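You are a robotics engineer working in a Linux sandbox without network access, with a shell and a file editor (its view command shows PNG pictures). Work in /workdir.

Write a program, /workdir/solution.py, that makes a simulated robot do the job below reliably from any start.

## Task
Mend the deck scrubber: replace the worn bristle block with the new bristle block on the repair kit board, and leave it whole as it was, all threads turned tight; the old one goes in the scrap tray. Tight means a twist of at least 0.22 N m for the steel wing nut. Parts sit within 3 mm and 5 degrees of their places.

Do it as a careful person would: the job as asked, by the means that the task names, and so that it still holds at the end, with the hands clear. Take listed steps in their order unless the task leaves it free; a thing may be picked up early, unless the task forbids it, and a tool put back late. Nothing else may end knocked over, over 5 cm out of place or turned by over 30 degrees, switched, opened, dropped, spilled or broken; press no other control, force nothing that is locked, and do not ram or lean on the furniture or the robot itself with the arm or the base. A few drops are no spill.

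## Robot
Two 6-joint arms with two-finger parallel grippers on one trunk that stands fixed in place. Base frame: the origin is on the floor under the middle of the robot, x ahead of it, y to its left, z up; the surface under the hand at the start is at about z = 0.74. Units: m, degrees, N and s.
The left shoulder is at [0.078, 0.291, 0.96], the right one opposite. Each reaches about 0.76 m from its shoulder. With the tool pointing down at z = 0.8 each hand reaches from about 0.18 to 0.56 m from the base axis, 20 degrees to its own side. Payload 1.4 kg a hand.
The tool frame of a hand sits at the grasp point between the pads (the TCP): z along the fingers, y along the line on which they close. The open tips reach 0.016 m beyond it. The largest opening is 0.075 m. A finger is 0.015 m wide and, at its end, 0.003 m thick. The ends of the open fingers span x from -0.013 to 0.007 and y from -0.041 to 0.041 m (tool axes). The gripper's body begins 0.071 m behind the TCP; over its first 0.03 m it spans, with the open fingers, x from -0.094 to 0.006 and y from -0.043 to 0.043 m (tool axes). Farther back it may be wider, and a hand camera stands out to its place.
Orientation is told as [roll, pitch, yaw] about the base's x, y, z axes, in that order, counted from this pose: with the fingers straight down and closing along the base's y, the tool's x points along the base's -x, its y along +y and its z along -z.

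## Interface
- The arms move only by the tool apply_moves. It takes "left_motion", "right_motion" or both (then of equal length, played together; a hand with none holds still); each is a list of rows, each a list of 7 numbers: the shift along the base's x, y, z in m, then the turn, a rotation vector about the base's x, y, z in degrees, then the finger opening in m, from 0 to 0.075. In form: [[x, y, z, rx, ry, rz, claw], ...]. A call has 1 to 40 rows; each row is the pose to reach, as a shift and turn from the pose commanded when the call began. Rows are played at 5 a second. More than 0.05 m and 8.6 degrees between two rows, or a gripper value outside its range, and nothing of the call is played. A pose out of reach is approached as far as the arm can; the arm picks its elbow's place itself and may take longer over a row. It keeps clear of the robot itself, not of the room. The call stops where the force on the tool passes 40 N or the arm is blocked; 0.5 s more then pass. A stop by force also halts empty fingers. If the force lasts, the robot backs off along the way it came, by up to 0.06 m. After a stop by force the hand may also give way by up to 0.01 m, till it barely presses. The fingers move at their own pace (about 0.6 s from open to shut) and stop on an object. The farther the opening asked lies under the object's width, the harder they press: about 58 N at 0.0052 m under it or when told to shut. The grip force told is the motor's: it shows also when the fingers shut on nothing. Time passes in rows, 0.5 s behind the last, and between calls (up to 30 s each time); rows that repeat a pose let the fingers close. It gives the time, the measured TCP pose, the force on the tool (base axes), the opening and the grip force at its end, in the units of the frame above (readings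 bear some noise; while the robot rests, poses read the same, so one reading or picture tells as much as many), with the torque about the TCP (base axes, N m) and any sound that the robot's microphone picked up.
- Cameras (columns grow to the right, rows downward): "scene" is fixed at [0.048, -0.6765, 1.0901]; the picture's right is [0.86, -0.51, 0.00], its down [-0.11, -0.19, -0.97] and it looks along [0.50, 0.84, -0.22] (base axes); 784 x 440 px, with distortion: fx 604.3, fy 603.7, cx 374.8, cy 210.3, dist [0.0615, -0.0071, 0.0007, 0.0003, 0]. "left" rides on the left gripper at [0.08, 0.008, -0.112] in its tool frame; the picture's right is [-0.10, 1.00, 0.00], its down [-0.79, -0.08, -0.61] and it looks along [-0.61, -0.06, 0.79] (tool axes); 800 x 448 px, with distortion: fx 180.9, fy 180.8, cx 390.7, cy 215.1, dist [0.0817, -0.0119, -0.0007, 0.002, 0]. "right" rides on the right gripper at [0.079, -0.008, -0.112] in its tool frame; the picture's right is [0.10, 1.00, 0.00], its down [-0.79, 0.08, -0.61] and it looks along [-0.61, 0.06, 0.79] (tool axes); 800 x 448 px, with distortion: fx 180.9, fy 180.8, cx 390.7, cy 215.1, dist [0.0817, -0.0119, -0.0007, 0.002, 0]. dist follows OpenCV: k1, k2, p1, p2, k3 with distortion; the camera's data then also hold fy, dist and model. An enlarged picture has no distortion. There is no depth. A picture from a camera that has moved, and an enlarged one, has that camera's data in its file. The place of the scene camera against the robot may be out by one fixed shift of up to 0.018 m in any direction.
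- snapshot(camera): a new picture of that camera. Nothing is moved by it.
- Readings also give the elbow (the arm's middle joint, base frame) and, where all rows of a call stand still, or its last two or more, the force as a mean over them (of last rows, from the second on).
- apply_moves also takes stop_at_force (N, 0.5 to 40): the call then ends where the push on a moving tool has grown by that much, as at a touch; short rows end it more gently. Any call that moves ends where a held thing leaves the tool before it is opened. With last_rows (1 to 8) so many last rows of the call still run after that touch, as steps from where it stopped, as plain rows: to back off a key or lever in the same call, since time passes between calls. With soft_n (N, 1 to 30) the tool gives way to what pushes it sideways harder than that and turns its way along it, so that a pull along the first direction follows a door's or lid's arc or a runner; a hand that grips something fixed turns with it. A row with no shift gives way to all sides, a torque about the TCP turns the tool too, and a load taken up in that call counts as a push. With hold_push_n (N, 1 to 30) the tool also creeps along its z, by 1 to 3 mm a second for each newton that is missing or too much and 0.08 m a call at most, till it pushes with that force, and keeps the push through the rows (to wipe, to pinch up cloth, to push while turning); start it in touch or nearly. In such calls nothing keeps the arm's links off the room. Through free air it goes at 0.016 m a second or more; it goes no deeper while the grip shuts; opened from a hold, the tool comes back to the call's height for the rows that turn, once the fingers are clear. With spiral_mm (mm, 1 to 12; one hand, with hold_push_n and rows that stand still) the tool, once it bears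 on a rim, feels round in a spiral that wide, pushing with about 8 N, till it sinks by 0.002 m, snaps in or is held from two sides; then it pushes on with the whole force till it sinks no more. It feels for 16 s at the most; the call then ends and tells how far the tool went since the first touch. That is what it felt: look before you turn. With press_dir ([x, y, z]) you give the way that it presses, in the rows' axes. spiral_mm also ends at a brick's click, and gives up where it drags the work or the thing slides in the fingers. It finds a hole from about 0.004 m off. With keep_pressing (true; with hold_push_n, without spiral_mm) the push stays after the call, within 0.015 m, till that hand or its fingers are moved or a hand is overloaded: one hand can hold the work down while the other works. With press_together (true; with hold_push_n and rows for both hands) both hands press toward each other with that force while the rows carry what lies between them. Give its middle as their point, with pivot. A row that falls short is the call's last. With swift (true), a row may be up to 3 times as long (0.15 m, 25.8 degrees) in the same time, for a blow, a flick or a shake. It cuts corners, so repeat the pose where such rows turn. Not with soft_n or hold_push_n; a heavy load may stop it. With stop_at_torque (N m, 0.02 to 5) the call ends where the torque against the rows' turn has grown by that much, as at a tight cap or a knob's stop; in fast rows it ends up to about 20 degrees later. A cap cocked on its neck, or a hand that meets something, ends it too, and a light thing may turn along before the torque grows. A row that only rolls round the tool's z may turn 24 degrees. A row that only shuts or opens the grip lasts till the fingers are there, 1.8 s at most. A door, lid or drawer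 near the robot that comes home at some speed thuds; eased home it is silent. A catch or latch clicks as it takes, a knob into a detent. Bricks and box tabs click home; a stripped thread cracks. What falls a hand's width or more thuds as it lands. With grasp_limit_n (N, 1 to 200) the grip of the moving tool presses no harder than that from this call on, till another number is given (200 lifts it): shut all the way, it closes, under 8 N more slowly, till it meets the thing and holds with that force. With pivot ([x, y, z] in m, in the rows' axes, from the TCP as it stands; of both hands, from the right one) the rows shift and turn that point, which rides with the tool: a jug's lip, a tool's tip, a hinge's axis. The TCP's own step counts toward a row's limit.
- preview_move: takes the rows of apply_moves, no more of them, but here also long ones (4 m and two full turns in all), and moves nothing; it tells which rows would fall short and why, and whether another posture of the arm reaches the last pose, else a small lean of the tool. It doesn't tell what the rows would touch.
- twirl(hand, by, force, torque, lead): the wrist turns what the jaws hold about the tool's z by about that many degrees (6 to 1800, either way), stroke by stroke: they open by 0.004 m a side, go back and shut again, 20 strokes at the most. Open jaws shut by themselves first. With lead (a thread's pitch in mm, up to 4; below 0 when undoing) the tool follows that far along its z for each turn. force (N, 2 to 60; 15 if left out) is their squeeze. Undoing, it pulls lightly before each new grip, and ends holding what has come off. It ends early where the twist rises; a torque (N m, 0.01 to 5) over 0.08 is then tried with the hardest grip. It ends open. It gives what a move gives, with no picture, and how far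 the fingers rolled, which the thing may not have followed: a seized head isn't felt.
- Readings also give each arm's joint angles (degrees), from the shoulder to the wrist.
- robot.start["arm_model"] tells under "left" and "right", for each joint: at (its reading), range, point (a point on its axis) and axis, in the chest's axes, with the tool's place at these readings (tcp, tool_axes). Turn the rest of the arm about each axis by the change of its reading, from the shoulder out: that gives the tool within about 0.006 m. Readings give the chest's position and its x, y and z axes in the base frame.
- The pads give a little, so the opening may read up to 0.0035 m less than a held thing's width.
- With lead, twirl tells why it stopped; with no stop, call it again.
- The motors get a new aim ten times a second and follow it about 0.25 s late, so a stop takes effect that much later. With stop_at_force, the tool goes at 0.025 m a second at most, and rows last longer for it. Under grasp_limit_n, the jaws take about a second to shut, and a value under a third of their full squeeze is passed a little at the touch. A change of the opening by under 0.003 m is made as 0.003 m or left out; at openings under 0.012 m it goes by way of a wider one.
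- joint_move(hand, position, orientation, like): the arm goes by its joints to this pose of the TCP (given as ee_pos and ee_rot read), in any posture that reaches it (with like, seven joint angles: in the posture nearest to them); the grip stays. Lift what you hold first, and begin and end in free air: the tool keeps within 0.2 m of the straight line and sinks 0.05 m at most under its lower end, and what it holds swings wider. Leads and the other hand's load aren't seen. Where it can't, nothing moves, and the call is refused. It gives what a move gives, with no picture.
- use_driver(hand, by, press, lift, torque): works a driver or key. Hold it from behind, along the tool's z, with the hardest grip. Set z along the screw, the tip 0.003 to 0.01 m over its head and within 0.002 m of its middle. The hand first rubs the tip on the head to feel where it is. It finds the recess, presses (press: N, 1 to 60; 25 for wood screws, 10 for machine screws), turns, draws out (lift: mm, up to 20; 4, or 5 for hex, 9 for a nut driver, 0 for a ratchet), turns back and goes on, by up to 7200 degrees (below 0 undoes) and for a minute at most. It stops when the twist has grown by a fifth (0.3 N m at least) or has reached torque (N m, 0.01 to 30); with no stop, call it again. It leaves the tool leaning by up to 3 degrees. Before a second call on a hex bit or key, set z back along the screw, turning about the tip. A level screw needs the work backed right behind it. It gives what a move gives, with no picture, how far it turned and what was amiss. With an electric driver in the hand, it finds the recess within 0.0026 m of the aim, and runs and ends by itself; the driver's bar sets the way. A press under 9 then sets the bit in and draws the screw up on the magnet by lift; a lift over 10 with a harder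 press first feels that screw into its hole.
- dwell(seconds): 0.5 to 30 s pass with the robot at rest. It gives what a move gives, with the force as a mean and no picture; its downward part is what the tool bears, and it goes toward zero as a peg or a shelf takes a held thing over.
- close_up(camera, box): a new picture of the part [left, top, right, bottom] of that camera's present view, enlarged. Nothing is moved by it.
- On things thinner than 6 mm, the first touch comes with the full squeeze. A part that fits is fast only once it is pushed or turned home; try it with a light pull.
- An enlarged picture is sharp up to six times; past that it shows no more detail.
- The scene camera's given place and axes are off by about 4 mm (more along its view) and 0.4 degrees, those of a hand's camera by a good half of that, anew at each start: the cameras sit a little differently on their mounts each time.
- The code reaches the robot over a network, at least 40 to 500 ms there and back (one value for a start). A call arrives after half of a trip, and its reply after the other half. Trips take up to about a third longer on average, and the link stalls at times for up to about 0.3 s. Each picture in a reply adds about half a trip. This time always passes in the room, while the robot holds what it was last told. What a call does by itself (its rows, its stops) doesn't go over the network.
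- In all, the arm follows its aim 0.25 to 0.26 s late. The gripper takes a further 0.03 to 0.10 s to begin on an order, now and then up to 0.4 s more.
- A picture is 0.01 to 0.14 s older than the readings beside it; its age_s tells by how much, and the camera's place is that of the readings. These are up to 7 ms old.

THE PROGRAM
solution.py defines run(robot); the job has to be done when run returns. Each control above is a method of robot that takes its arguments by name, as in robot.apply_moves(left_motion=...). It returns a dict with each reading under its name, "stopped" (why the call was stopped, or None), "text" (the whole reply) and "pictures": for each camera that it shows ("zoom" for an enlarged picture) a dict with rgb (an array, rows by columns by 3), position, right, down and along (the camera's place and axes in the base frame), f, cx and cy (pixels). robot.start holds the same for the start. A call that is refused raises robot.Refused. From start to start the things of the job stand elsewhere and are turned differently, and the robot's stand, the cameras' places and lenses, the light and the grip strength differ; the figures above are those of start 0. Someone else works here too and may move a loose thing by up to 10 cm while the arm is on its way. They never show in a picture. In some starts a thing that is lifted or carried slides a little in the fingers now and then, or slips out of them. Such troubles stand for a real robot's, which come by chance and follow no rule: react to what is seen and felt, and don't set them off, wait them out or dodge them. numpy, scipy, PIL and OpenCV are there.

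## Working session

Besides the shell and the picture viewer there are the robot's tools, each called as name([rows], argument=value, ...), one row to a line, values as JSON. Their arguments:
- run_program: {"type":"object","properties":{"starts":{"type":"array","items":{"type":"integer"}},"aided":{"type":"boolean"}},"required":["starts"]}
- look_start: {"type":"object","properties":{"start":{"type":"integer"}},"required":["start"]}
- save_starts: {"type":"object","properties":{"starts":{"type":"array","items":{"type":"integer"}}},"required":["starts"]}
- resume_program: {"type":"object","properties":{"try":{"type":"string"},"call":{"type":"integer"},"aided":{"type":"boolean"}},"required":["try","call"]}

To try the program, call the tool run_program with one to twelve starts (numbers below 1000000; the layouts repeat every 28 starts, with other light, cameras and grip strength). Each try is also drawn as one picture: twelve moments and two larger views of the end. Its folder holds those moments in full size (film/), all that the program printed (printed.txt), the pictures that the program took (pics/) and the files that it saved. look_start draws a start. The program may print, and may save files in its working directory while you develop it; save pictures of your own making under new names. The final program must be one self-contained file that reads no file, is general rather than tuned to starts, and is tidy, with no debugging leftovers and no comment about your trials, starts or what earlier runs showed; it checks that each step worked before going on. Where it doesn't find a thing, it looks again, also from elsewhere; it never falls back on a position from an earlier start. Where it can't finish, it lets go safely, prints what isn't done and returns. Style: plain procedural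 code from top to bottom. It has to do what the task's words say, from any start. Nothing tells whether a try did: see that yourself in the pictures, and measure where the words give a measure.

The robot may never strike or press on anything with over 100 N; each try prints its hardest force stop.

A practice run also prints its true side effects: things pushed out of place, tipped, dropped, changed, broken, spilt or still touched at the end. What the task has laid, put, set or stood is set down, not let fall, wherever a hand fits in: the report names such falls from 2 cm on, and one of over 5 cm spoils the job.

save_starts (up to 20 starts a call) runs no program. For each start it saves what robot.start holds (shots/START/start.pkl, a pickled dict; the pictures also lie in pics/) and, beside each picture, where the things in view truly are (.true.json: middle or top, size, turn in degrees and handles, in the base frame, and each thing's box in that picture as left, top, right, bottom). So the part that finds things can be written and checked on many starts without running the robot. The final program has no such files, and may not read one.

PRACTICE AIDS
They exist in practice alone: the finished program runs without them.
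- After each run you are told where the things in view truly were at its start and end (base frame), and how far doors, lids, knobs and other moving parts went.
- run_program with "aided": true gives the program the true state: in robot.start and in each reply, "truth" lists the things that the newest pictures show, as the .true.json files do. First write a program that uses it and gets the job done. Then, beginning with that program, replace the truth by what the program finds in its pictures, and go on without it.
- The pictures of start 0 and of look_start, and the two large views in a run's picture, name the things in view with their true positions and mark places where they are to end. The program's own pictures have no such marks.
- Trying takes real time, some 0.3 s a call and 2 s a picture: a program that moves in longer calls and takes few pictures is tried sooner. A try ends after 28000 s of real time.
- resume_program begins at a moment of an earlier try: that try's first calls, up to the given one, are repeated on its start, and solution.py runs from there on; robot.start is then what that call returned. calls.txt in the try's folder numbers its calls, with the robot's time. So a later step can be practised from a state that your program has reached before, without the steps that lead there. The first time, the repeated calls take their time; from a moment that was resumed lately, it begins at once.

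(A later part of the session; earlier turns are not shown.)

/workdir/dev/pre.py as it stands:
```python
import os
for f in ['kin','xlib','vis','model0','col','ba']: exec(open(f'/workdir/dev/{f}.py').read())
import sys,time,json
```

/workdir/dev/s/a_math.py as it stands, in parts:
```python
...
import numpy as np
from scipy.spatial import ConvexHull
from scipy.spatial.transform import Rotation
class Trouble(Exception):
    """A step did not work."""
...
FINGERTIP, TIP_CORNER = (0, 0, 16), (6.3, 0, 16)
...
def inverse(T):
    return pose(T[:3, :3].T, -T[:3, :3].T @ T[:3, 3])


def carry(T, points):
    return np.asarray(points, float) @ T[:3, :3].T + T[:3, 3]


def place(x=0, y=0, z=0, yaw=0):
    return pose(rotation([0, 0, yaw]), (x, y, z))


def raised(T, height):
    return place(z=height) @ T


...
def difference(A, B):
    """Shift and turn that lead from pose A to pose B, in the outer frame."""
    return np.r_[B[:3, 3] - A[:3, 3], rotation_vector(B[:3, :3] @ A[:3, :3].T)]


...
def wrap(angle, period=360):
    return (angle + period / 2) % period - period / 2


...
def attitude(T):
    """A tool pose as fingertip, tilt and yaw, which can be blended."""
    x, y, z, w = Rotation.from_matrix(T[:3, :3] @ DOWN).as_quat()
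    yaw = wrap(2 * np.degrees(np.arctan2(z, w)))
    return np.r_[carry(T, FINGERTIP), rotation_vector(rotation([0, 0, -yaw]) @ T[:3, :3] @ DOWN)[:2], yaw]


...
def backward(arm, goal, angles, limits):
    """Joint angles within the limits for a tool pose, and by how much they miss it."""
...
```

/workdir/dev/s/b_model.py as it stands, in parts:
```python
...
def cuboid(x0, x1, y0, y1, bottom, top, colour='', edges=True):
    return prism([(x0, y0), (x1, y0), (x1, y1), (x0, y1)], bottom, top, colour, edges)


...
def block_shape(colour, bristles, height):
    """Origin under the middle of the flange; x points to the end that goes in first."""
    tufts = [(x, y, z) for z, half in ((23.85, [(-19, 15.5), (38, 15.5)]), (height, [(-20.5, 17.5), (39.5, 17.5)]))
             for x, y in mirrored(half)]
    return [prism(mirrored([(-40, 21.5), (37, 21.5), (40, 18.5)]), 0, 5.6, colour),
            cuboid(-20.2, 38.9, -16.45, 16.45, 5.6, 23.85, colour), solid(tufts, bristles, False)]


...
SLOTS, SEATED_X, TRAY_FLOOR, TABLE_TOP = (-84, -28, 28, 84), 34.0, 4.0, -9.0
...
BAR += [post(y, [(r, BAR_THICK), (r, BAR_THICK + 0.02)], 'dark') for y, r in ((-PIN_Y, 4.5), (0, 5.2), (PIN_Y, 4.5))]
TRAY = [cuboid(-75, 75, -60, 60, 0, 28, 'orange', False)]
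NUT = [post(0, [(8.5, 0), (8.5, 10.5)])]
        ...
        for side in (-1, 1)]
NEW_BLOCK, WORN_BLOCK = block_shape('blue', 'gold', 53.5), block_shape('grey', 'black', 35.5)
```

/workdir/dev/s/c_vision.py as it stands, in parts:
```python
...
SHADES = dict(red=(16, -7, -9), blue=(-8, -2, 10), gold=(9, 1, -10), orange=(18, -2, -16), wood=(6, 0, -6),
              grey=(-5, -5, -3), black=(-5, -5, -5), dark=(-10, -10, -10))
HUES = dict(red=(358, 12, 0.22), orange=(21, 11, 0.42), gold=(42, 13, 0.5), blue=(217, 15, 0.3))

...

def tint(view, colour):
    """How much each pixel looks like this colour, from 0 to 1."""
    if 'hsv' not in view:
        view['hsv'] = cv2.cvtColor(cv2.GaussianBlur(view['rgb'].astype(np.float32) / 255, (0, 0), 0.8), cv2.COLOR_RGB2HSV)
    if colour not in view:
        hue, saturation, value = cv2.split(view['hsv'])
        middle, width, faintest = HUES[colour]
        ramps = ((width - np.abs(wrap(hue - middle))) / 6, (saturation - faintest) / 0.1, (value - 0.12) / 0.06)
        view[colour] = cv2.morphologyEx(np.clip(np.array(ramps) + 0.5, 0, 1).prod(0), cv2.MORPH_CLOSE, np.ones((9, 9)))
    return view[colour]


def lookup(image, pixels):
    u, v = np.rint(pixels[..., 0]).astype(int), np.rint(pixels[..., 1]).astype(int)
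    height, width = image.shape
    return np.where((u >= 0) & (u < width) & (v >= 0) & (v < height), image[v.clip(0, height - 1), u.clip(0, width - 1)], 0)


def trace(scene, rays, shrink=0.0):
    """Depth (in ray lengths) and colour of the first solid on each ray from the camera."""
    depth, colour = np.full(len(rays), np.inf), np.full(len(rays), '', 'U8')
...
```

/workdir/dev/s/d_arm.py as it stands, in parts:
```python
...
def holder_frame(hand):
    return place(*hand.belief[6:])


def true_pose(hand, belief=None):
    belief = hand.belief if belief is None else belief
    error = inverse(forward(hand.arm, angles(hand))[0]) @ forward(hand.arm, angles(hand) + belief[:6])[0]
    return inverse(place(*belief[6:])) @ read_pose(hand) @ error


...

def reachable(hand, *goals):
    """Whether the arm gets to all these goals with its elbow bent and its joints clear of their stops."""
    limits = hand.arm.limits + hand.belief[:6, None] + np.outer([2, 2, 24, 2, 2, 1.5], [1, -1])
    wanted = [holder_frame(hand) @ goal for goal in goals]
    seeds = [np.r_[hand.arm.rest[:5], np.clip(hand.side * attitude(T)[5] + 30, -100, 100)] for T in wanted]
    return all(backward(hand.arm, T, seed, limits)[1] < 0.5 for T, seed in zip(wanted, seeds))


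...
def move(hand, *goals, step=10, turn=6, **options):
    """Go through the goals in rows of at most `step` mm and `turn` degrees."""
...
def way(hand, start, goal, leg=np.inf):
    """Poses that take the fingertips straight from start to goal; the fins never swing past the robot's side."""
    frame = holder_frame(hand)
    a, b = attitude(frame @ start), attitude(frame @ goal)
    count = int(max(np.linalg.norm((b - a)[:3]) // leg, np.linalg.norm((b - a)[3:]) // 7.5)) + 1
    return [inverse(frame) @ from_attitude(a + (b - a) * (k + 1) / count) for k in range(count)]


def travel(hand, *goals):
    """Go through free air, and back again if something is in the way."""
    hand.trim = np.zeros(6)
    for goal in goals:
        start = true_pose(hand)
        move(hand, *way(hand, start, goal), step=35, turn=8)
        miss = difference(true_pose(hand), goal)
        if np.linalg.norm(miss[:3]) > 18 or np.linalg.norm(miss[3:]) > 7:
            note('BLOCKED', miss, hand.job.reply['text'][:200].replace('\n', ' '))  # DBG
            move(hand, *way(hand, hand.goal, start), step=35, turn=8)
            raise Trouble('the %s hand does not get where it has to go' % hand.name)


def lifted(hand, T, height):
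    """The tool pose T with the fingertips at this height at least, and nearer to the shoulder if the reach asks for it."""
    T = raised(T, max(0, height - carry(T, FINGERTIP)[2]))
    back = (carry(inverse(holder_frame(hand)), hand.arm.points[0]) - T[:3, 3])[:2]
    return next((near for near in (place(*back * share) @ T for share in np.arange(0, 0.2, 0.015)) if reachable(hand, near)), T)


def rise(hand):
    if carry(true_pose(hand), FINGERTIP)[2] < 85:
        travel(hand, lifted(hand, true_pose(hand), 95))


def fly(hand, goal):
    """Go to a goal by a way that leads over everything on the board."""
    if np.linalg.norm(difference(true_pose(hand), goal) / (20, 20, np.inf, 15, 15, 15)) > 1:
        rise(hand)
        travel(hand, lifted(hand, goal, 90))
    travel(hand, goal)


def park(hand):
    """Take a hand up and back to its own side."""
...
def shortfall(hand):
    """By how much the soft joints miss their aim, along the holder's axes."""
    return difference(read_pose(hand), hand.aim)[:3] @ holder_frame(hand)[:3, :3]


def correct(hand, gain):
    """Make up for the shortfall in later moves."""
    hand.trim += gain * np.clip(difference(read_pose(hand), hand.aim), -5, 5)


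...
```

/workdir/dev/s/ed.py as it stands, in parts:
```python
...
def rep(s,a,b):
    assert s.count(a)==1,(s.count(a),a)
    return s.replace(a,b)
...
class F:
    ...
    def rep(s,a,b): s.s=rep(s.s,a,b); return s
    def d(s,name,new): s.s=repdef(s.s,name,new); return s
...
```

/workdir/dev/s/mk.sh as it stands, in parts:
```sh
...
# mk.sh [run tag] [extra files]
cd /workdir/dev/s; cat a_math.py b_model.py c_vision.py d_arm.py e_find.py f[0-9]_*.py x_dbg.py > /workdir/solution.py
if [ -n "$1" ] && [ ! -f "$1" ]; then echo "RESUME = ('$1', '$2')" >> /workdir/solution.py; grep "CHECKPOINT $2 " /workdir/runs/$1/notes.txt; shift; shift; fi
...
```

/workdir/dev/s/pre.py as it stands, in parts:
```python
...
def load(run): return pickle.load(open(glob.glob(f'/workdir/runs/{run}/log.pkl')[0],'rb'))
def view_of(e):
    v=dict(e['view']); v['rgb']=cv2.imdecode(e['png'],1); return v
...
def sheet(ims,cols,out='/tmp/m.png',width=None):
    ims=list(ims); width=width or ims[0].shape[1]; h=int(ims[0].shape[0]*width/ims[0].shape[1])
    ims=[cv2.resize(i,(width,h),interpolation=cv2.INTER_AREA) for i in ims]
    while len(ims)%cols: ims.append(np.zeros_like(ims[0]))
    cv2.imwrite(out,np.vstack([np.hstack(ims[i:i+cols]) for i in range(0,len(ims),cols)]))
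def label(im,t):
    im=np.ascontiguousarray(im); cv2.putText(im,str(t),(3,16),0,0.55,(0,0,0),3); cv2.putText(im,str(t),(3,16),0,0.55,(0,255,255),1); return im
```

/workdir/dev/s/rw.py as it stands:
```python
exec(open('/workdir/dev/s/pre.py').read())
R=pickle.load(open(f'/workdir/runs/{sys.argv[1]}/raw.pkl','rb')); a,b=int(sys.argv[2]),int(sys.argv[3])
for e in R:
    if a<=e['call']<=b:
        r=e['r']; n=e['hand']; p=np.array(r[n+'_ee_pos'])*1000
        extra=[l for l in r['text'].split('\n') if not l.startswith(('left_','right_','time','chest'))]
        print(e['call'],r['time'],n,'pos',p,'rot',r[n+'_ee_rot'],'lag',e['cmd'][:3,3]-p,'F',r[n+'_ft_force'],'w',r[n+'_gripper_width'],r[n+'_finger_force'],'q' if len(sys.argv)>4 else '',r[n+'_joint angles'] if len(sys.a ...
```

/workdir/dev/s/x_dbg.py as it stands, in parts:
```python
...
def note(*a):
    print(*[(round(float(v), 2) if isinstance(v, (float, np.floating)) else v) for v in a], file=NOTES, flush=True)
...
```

```bash
cd /workdir/dev/s; python3 rw.py 037_start24 26 34 q | cut -c1-220; python3 rw.py 037_start15 718 724 q | cut -c1-220; grep -n 'stroke' /workdir/runs/037_start15/notes.txt | tail -7 | cut -c1-250
```

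```text
26 36.5 right pos [423.4  23.9 806.7] rot [1.7, -8.0, 0.9] lag [ 0.4  -0.56  0.3 ] F [8.1, 7.4, 0.3] w 0.0034 50.6 q [39.7, 57.6, 0.0, 57.8, 57.4, 93.7, 38.5] right joints allow a turn about the tool's z of: [80.0, -160.
27 37.3 right pos [422.6  24.1 806.4] rot [1.6, -7.9, 2.8] lag [ 1.24 -1.46  0.58] F [-4.1, -2.2, -1.0] w 0.0034 51.2 q [39.9, 57.8, 0.0, 57.5, 57.4, 93.5, 36.8] right joints allow a turn about the tool's z of: [80.0, -1
28 38.1 right pos [422.6  23.8 806.6] rot [1.7, -7.9, 5.0] lag [ 1.31 -1.85  0.36] F [2.1, 3.9, -0.4] w 0.0037 51.1 q [39.9, 57.8, 0.0, 57.5, 57.3, 93.1, 34.6] right joints allow a turn about the tool's z of: [80.0, -150
29 38.9 right pos [423.   23.  806.8] rot [1.9, -7.9, 7.5] lag [ 1.01 -1.74  0.15] F [3.5, 4.5, -1.3] w 0.0043 51.1 q [39.8, 57.7, 0.0, 57.5, 57.1, 92.6, 32.0] right joints allow a turn about the tool's z of: [90.0, -150
30 40.3 right pos [423.9  23.  807. ] rot [1.7, -8.0, 7.0] lag [ 0.11 -1.74 -0.05] F [-4.2, -4.4, 0.0] w 0.0127 0.0 q [39.8, 57.8, 0.0, 57.2, 57.3, 92.9, 32.5] right hand out of reach, approached as far as the arm can: r
31 41.4 right pos [423.6  21.2 829.4] rot [1.6, -7.8, 7.2] lag [0.17 1.69 1.59] F [-0.5, 0.1, -2.5] w 0.0127 0.0 q [39.7, 56.6, 0.0, 54.5, 61.5, 92.9, 32.2] right joints allow a turn about the tool's z of: [80.0, -150.0]
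32 43.0 right pos [429.9  21.4 822.1] rot [2.1, -40.2, 6.8] lag [1.42 1.79 1.42] F [4.7, 4.5, -1.5] w 0.0217 0.1 q [45.9, 35.5, 0.0, 101.0, 9.0, 112.2, 31.3] right joints allow a turn about the tool's z of: [80.0, -150.0
34 45.1 right pos [432.   24.3 825.4] rot [4.0, -40.5, -6.6] lag [ 0.38  1.26 -0.5 ] F [-3.6, -5.5, 0.8] w 0.0217 0.0 q [47.3, 37.6, 0.0, 95.8, 16.6, 118.8, 44.5] right joints allow a turn about the tool's z of: [70.0, -
718 1045.3 left pos [459.2  52.1 806.6] rot [-0.9, -7.5, -17.3] lag [ 0.82  2.73 -0.54] F [1.8, -1.9, 2.1] w 0.0038 50.9 q [30.9, 55.0, 0.0, 62.8, 54.7, 90.9, 13.5] left joints allow a turn about the tool's z of: [130.0,
719 1046.1 left pos [459.4  52.4 806.7] rot [-0.9, -7.6, -19.7] lag [ 0.85  3.09 -0.64] F [5.0, -4.0, 3.9] w 0.0042 51.0 q [31.0, 54.9, 0.0, 62.8, 54.6, 90.6, 11.2] left joints allow a turn about the tool's z of: [130.0,
720 1046.9 left pos [460.1  53.2 806.9] rot [-0.8, -7.5, -22.3] lag [ 0.41  2.93 -0.84] F [6.4, -6.4, 3.8] w 0.0046 50.9 q [31.0, 55.1, 0.0, 62.5, 54.8, 90.3, 8.6] left joints allow a turn about the tool's z of: [120.0, 
721 1048.3 left pos [460.2  53.9 806.8] rot [-0.5, -7.5, -21.7] lag [ 0.31  2.23 -0.74] F [-1.7, 0.9, -0.5] w 0.0133 0.1 q [31.0, 55.1, 0.0, 62.4, 54.9, 90.8, 9.2] left hand out of reach, approached as far as the arm can
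722 1049.5 left pos [460.5  56.9 827.6] rot [-0.4, -7.4, -22.0] lag [-0.41 -2.94  3.23] F [3.9, -2.5, -2.2] w 0.0133 0.0 q [30.7, 53.6, 0.0, 60.4, 58.5, 90.7, 8.6] left joints allow a turn about the tool's z of: [130.0, 
723 1050.3 left pos [460.1  59.8 857.5] rot [-0.4, -7.4, -22.1] lag [ 0.23 -2.8   3.16] F [-4.1, 2.6, -1.5] w 0.0133 0.1 q [30.5, 51.8, 0.0, 56.9, 63.9, 90.7, 8.3] left joints allow a turn about the tool's z of: [130.0, 
724 1053.2 left pos [300.3 332.  976.2] rot [-0.2, -10.7, 0.8] lag [-0.99 -3.18  1.37] F [3.6, -0.6, 1.2] w 0.0133 0.0 q [-7.4, -6.8, 0.0, 110.9, 65.3, 88.6, -6.4] left joints allow a turn about the tool's z of: [120.0, 
629:stroke wing_grip from 82.1 turned -1808.03 level [-0.03 -0.85 30.26] t 949.5 -98:-97/0.08/2.8
637:stroke wing_grip from 83.22 turned -1986.9 level [-0.04 -1.03 29.75] t 971.6 -98:-97/0.15/3.2
645:stroke STALL wing_grip from 84.6 turned -2165.53 level [ 0.19 -0.66 29.03] t 997.3 60:60/0.00/2.8 57:58/0.22/2.8 55:57/0.35/2.8 52:55/0.38/2.8 50:52/0.38/2.8 47:50/0.47/3.2 45:47/0.41/3.2 42:45/0.45/3.2 40:43/0.63/3.2 37:41/0.49/3.5 35:38/0.54/3.
659:stroke hub_grip from 43.07 turned -2207.06 level [-0.35  0.16 28.62] t 1015.6 -22:-19/0.22/15.7
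673:stroke STALL wing_grip from -9.69 turned -2259.81 level [-0.03  0.2  28.46] t 1033.1 -12:-12/0.16/3.2 -14:-12/0.36/3.2 -17:-14/0.56/3.5 -19:-17/0.61/3.5 -22:-19/0.61/3.8 -24:-21/0.62/4.2 -27:-24/0.66/4.6
674:stroke STALL wing_grip from -9.69 turned -2259.81 level [-0.03  0.2  28.46] t 1040.2 -24:-23/-0.42/4.6 -22:-21/-0.44/4.2 -19:-18/-0.41/3.8 -17:-15/-0.42/3.5 -14:-14/-0.27/3.2 -12:-12/-0.13/2.8 -9:-10/0.07/2.8 -7:-9/0.31/2.8 -4:-8/0.50/3.2
675:stroke STALL wing_grip from -9.69 turned -2259.81 level [-0.03  0.2  28.46] t 1046.9 -7:-9/-0.21/2.8 -12:-12/0.17/2.8 -14:-13/0.49/2.8 -17:-14/0.58/3.2 -19:-16/0.57/3.5 -22:-19/0.58/3.8 -24:-21/0.63/4.2 -27:-24/0.64/4.6
```

```bash
cd /workdir/dev/s; for r in 037_start21 037_start17; do echo == $r; grep 'held' /workdir/runs/$r/notes.txt | grep -v 'new block' | sed 's/.*held \([a-z]* [a-z]*\).*all/\1/' | cut -c1-100; done; echo == 034_6;  grep 'held\|=====\|TROUBLE' /workdir/runs/034_start6/notes.txt | cut -c1-130 | tail -32
```

```text
== 037_start21
wing nut [ 0.16  1.84  1.87 -0.48 -0.11  0.05] w 3.0 at [ 1.73  0.57 43.08] 0.62
wing nut [ 0.2   1.73  1.81 -0.74 -0.36 -0.06] w 3.0 at [ 2.29  0.18 43.53] 0.6
wing nut [ 0.23  1.95  2.05 -0.49 -0.44  0.05] w 3.0 at [-24.58   0.91  41.92] 0.64
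wing nut [ 0.19  1.6   1.76 -1.16 -0.5  -0.05] w 3.0 at [-25.92  60.11  33.74] 0.65
clamp bar [ 0.91 -1.79 -0.78 -0.47 -1.99 -0.6 ] w 21.5 at [-39.57  -5.31  15.44] 0.82
clamp bar [ 0.73 -2.77 -2.   -0.19 -1.45 -0.2 ] w 21.5 at [-37.71  -4.49  38.07] 0.81
clamp bar [ 0.73 -2.89 -2.01 -0.12 -1.5  -0.21] w 21.5 at [-40.98  -3.24  37.33] 0.82
clamp bar [ 0.74 -3.   -1.98 -0.23 -1.5  -0.2 ] w 21.5 at [-40.28  -4.66  39.81] 0.78
clamp bar [ 0.78 -2.64 -1.85 -0.18 -1.47 -0.16] w 21.5 at [-52.53  -0.71  40.06] 0.75
clamp bar [ 0.69 -2.74 -2.11 -0.27 -1.38 -0.15] w 21.5 at [-76.71   1.04  41.41] 0.76
worn block [-0.13  0.28 -1.04  0.34  2.58 -0.04] w 32.0 at [-34.71 -26.39  10.98] 0.6
worn block [ 0.08  0.04 -2.59 -0.04  0.97 -0.03] w 32.0 at [-62.04 -24.01  39.41] 0.66
worn block [ 0.12 -0.08 -2.46 -0.25  0.74 -0.22] w 32.0 at [-58.67 -27.36  48.24] 0.64
worn block [ 0.09 -0.03 -2.38 -0.13  0.69 -0.16] w 32.0 at [-58.68   1.53  45.41] 0.64
worn block [ 0.11 -0.07 -2.45 -0.24  0.73 -0.22] w 32.0 at [-56.47  55.51  45.92] 0.64
worn block [ 0.2   0.16 -3.    0.16  1.26  0.1 ] w 32.0 at [-55.06 110.93  44.24] 0.63
worn block [-0.05 -0.02 -2.37 -0.1   0.93 -0.13] w 32.0 at [-54.7  165.24  44.94] 0.69
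worn block [ 0.01 -0.06 -2.21 -0.14  0.63 -0.15] w 32.0 at [-15.44 201.9   42.92] 0.71
worn block [ 0.13 -0.01 -2.43 -0.07  0.63 -0.12] w 32.0 at [ 25.17 236.22  42.68] 0.72
== 037_start17
wing nut [-0.04  2.02  1.88 -0.57  0.68 -0.  ] w 2.9 at [ 1.09 -0.84 40.56] 0.62
wing nut [ 0.03  2.02  2.07 -1.97  0.07 -1.42] w 2.9 at [ 0.31 -0.62 43.74] 0.51
wing nut [-0.05  1.86  1.89 -2.15  0.85  0.43] w 2.9 at [-1.25  0.7  46.25] 0.54
wing nut [ 0.03  2.05  2.09 -1.23  0.01 -0.22] w 2.9 at [-25.17  -0.2   45.39] 0.6
wing nut [ 0.03  2.06  2.12 -1.23 -0.01 -0.26] w 2.9 at [-24.51  20.03  37.14] 0.6
wing nut [-0.02  1.98  1.99 -1.23  0.28  0.02] w 2.9 at [-24.62  60.69  33.69] 0.57
clamp bar [ 0.3   2.19  2.4   0.02 -0.12 -0.17] w 21.8 at [-38.68  -7.64  14.7 ] 0.74
clamp bar [ 0.41  2.59  2.06 -0.32 -0.9  -0.12] w 21.8 at [-38.38  -7.3   37.14] 0.74
clamp bar [-0.23  1.35  1.33 -0.12  2.34 -0.16] w 21.8 at [-38.53  -9.45  39.63] 0.73
clamp bar [ 0.36  2.54  2.18 -0.44 -0.03 -0.04] w 21.8 at [-52.29  -5.24  40.22] 0.76
EVENT 272 442.9 None stopped in row 2 (left hand): the held thing left the tool; the commanded pose 
== 034_6
===== get_ready 0.0
===== unscrew 30.1
===== lay_nut_aside 381.4
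   held wing nut [-0.58  0.87  1.58 -0.86 -0.27 -0.16]
   held wing nut [-0.02 -0.14  0.04 -0.59 -0.15  0.02]
===== take_bar_off 407.1
   held clamp bar [-2.21 -3.87 -6.12  0.24  0.27 -1.42]
   held clamp bar [ 1.67  7.94  5.57  1.16 -0.42  0.52]
===== scrap_worn_block 456.3
   held worn block [-0.81  1.06 -2.38 -0.02  3.08  0.06]
===== fit_new_block 493.5
   held new block [ 0.1   0.42  1.85  1.78 -0.64 -0.58]
   held new block [-2.16 -0.19  0.84 -0.35  0.73  0.11]
TROUBLE the new block slipped out of the fingers
```

```bash
cd /workdir/dev; cp -r s s_old6; cd s; cat ed.py; cat > /tmp/e1.py <<'E'
exec(open('/workdir/dev/s/ed.py').read())
with F('a_math.py') as f:
    f.rep("from scipy.spatial import ConvexHull", "from scipy.optimize import linprog\nfrom scipy.spatial import ConvexHull")
with F('b_model.py') as f:
    f.rep("TRAY = [cuboid(-75, 75, -60, 60, 0, 28, 'orange', False)]",
"""TRAY = [cuboid(*sides, 0, top, 'orange', False) for *sides, top in (
    (-75, 75, -60, 60, TRAY_FLOOR), (-75, -71, -60, 60, 28), (71, 75, -60, 60, 28), (-75, 75, -60, -56, 28), (-75, 75, 56, 60, 28))]""")
    f.rep("block_shape('grey', 'black', 35.5)", "block_shape('grey', 'grey', 35.5)")
with F('d_arm.py') as f:
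    f.d('reachable', '''
def ease(hand, *goals):
    """How many degrees the elbow stays bent at all these goals; 0 if one is out of reach. A stretched arm is unsteady."""
    limits, least = hand.arm.limits + hand.belief[:6, None] + np.outer([2, 2, 20, 2, 2, 1.5], [1, -1]), 180
    for goal in goals:
        wanted = holder_frame(hand) @ goal
        seed = np.r_[hand.arm.rest[:5], np.clip(hand.side * attitude(wanted)[5] + 30, -100, 100)]
        joints, miss = backward(hand.arm, wanted, seed, limits)
        if miss > 0.5:
            return 0
        least = min(least, joints[2] - hand.belief[2])
    return least
''')
    f.d('travel', '''
def travel(hand, *goals):
    """Go through free air, and back again if something is in the way."""
    hand.trim = np.zeros(6)
    for goal in goals:
        start = true_pose(hand)
        move(hand, *way(hand, start, goal), step=35, turn=8)
        miss = difference(true_pose(hand), goal)
        if np.linalg.norm(miss[:3]) > 18 or np.linalg.norm(miss[3:]) > 7:
            note('BLOCKED', miss, hand.job.reply['text'][-300:].replace('\\n', ' '))  # DBG
            move(hand, *way(hand, hand.goal, start), step=35, turn=8)
            raise Trouble('the %s hand does not get where it has to go' % hand.name)
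    for _ in range(3):
        if np.linalg.norm(shortfall(hand)[:2]) > 5:
            correct(hand, 0.7)
            move(hand, hand.goal)


def at_least(T, height):
    """The tool pose T with the fingertips at this height at least."""
    return raised(T, max(0, height - carry(T, FINGERTIP)[2]))


def shoulder(hand):
    return carry(inverse(holder_frame(hand)), hand.arm.points[0])
''')
    f.d('lifted', '''
def within_reach(hand, T):
    """The tool pose T, nearer to the shoulder if the reach asks for it."""
    nearer = [place(*(shoulder(hand) - T[:3, 3])[:2] * share) @ T for share in np.arange(0, 0.3, 0.015)]
    return next((near for near in nearer if ease(hand, near) > 33), T)


def way_up(hand, T):
    """Poses that lead from T to above everything on the board."""
    high = within_reach(hand, at_least(T, 92))
    return [at_least(T, 70), high] if carry(T, FINGERTIP)[2] < 65 and np.abs(high - T)[:2, 3].max() > 1 else [high]
''')
    f.d('rise', '''
def rise(hand):
    if carry(true_pose(hand), FINGERTIP)[2] < 85:
        travel(hand, *way_up(hand, true_pose(hand)))
''')
    f.d('fly', '''
def fly(hand, goal):
    """Go to a goal by a way that leads over everything on the board."""
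    if np.linalg.norm(difference(true_pose(hand), goal) / (20, 20, np.inf, 15, 15, 15)) > 1:
        rise(hand)
        if carry(goal, FINGERTIP)[2] < 85:
            travel(hand, *way_up(hand, goal)[::-1])
    travel(hand, goal)
''')
with F('c_vision.py') as f:
    f.rep("""              grey=(-5, -5, -3), black=(-5, -5, -5), dark=(-10, -10, -10))""", """              grey=(-5, -5, -3), dark=(-10, -10, -10))""")
E
python3 /tmp/e1.py; grep -n 'lifted\|reachable' *.py | grep -v '^t[0-9]'
```

```text
import re
def rep(s,a,b):
    assert s.count(a)==1,(s.count(a),a)
    return s.replace(a,b)
def repdef(s,name,new):
    m=re.search(r'^def %s\(.*?(?=^def |^# ---|^[A-Z_, ]+ = |\Z)'%name,s,re.S|re.M); assert m,name
    return s[:m.start()]+(new.strip('\n')+'\n\n\n' if new else '')+s[m.end():]
class F:
    def __init__(s,name): s.n=name; s.s=open('/workdir/dev/s/'+name).read()
    def rep(s,a,b): s.s=rep(s.s,a,b); return s
    def d(s,name,new): s.s=repdef(s.s,name,new); return s
    def __enter__(s): return s
    def __exit__(s,t,*a):
        if t is None: open('/workdir/dev/s/'+s.n,'w').write(s.s.rstrip('\n')+'\n\n\n')
d_arm.py:150:    return next((near for near in (place(*back * share) @ T for share in np.arange(0, 0.2, 0.015)) if reachable(hand, near)), T)
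f1_nut.py:22:            if reachable(hand, *[raised(wing_grip(job, angle), 12) for angle in (-98, -45, 0, 45, 78)]):
f2_bar.py:49:    fly(hand, lifted(hand, raised(unrolled(bar) @ BAR_MIDDLE, height), 0))
f2_bar.py:59:        fly(hand, lifted(hand, tool((x, y, 150), -90, 20), 0))
f3_blocks.py:24:    grip = next((grip for grip in grips if reachable(hand, *[in_slot(job, x, z) @ grip for x in (SEATED_X, CLEAR_X) for z in (0, 55)])), None)
f3_blocks.py:145:             if reachable(hand, *[raised(block.pose @ block_grip(yaw, lean), z) for z in (0, 55)])
f3_blocks.py:148:        if yaw == 0 and reachable(hand, *[in_slot(job, x, 5) @ block_grip(0, lean) for x in (SEATED_X, CLEAR_X)]):
f3_blocks.py:153:            if reachable(hand, spot @ block_grip(yaw, lean), raised(spot, 55) @ block_grip(yaw, lean)) and has_room(
```

```bash
cd /workdir/dev/s; cat > /tmp/e2.py <<'E'
exec(open('/workdir/dev/s/ed.py').read())
with F('c_vision.py') as f:
    f.rep("HUES = dict(red=(358, 12, 0.22), orange=(21, 11, 0.42), gold=(42, 13, 0.5), blue=(217, 15, 0.3))",
          "HUES = dict(red=(358, 12, 0.22), orange=(21, 11, 0.42), gold=(42, 13, 0.5), blue=(217, 15, 0.3), grey=None)")
    f.d('tint', '''
def tint(view, colour):
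    """How much each pixel looks like this colour, from 0 to 1. Dark backgrounds are not grey; glare in the tray is orange."""
    if colour not in view:
        smooth = cv2.GaussianBlur(view['rgb'].astype(np.float32) / 255, (0, 0), 0.8)
        hue, saturation, value = cv2.split(cv2.cvtColor(smooth, cv2.COLOR_RGB2HSV))
        if colour == 'grey':
            ramps = (0.52 - value / np.percentile(value, 90)) / 0.1, (0.07 - saturation * value) / 0.04
        else:
            middle, width, faintest = HUES[colour]
            ramps = (width - np.abs(wrap(hue - middle))) / 6, (saturation - faintest) / 0.1, (value - 0.12) / 0.06
        image = cv2.morphologyEx(np.clip(np.array(ramps) + 0.5, 0, 1).prod(0), cv2.MORPH_CLOSE, np.ones((9, 9)))
        if colour == 'grey':
            image = cv2.morphologyEx(image, cv2.MORPH_TOPHAT, np.ones((151, 151)))
        if colour == 'orange':
            for blob in cv2.findContours(np.uint8(image > 0.4), cv2.RETR_EXTERNAL, cv2.CHAIN_APPROX_SIMPLE)[0]:
                cv2.fillConvexPoly(image, cv2.convexHull(blob), 1)
        view[colour] = image
    return view[colour]
''')
E
python3 /tmp/e2.py; cat > t11.py <<'E'
exec(open('/workdir/dev/s/pre.py').read())
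ims=[]
for d in sorted(glob.glob('/workdir/runs/037_*')):
    log=pickle.load(open(d+'/log.pkl','rb'))
    es=[e for e in log if e['tag']=='tray'][:2]
    for e in es:
        v=view_of(e); t=tint(v,'orange'); g=tint(v,'grey')
        ims.append(label(np.hstack([v['rgb'][...,::-1],np.uint8(np.dstack([g,g*0.8+t*0.2,t]).clip(0,1)*255)]),d[-7:]))
sheet(ims,2,width=800)
E
python3 t11.py
```

```text
(no output)
```

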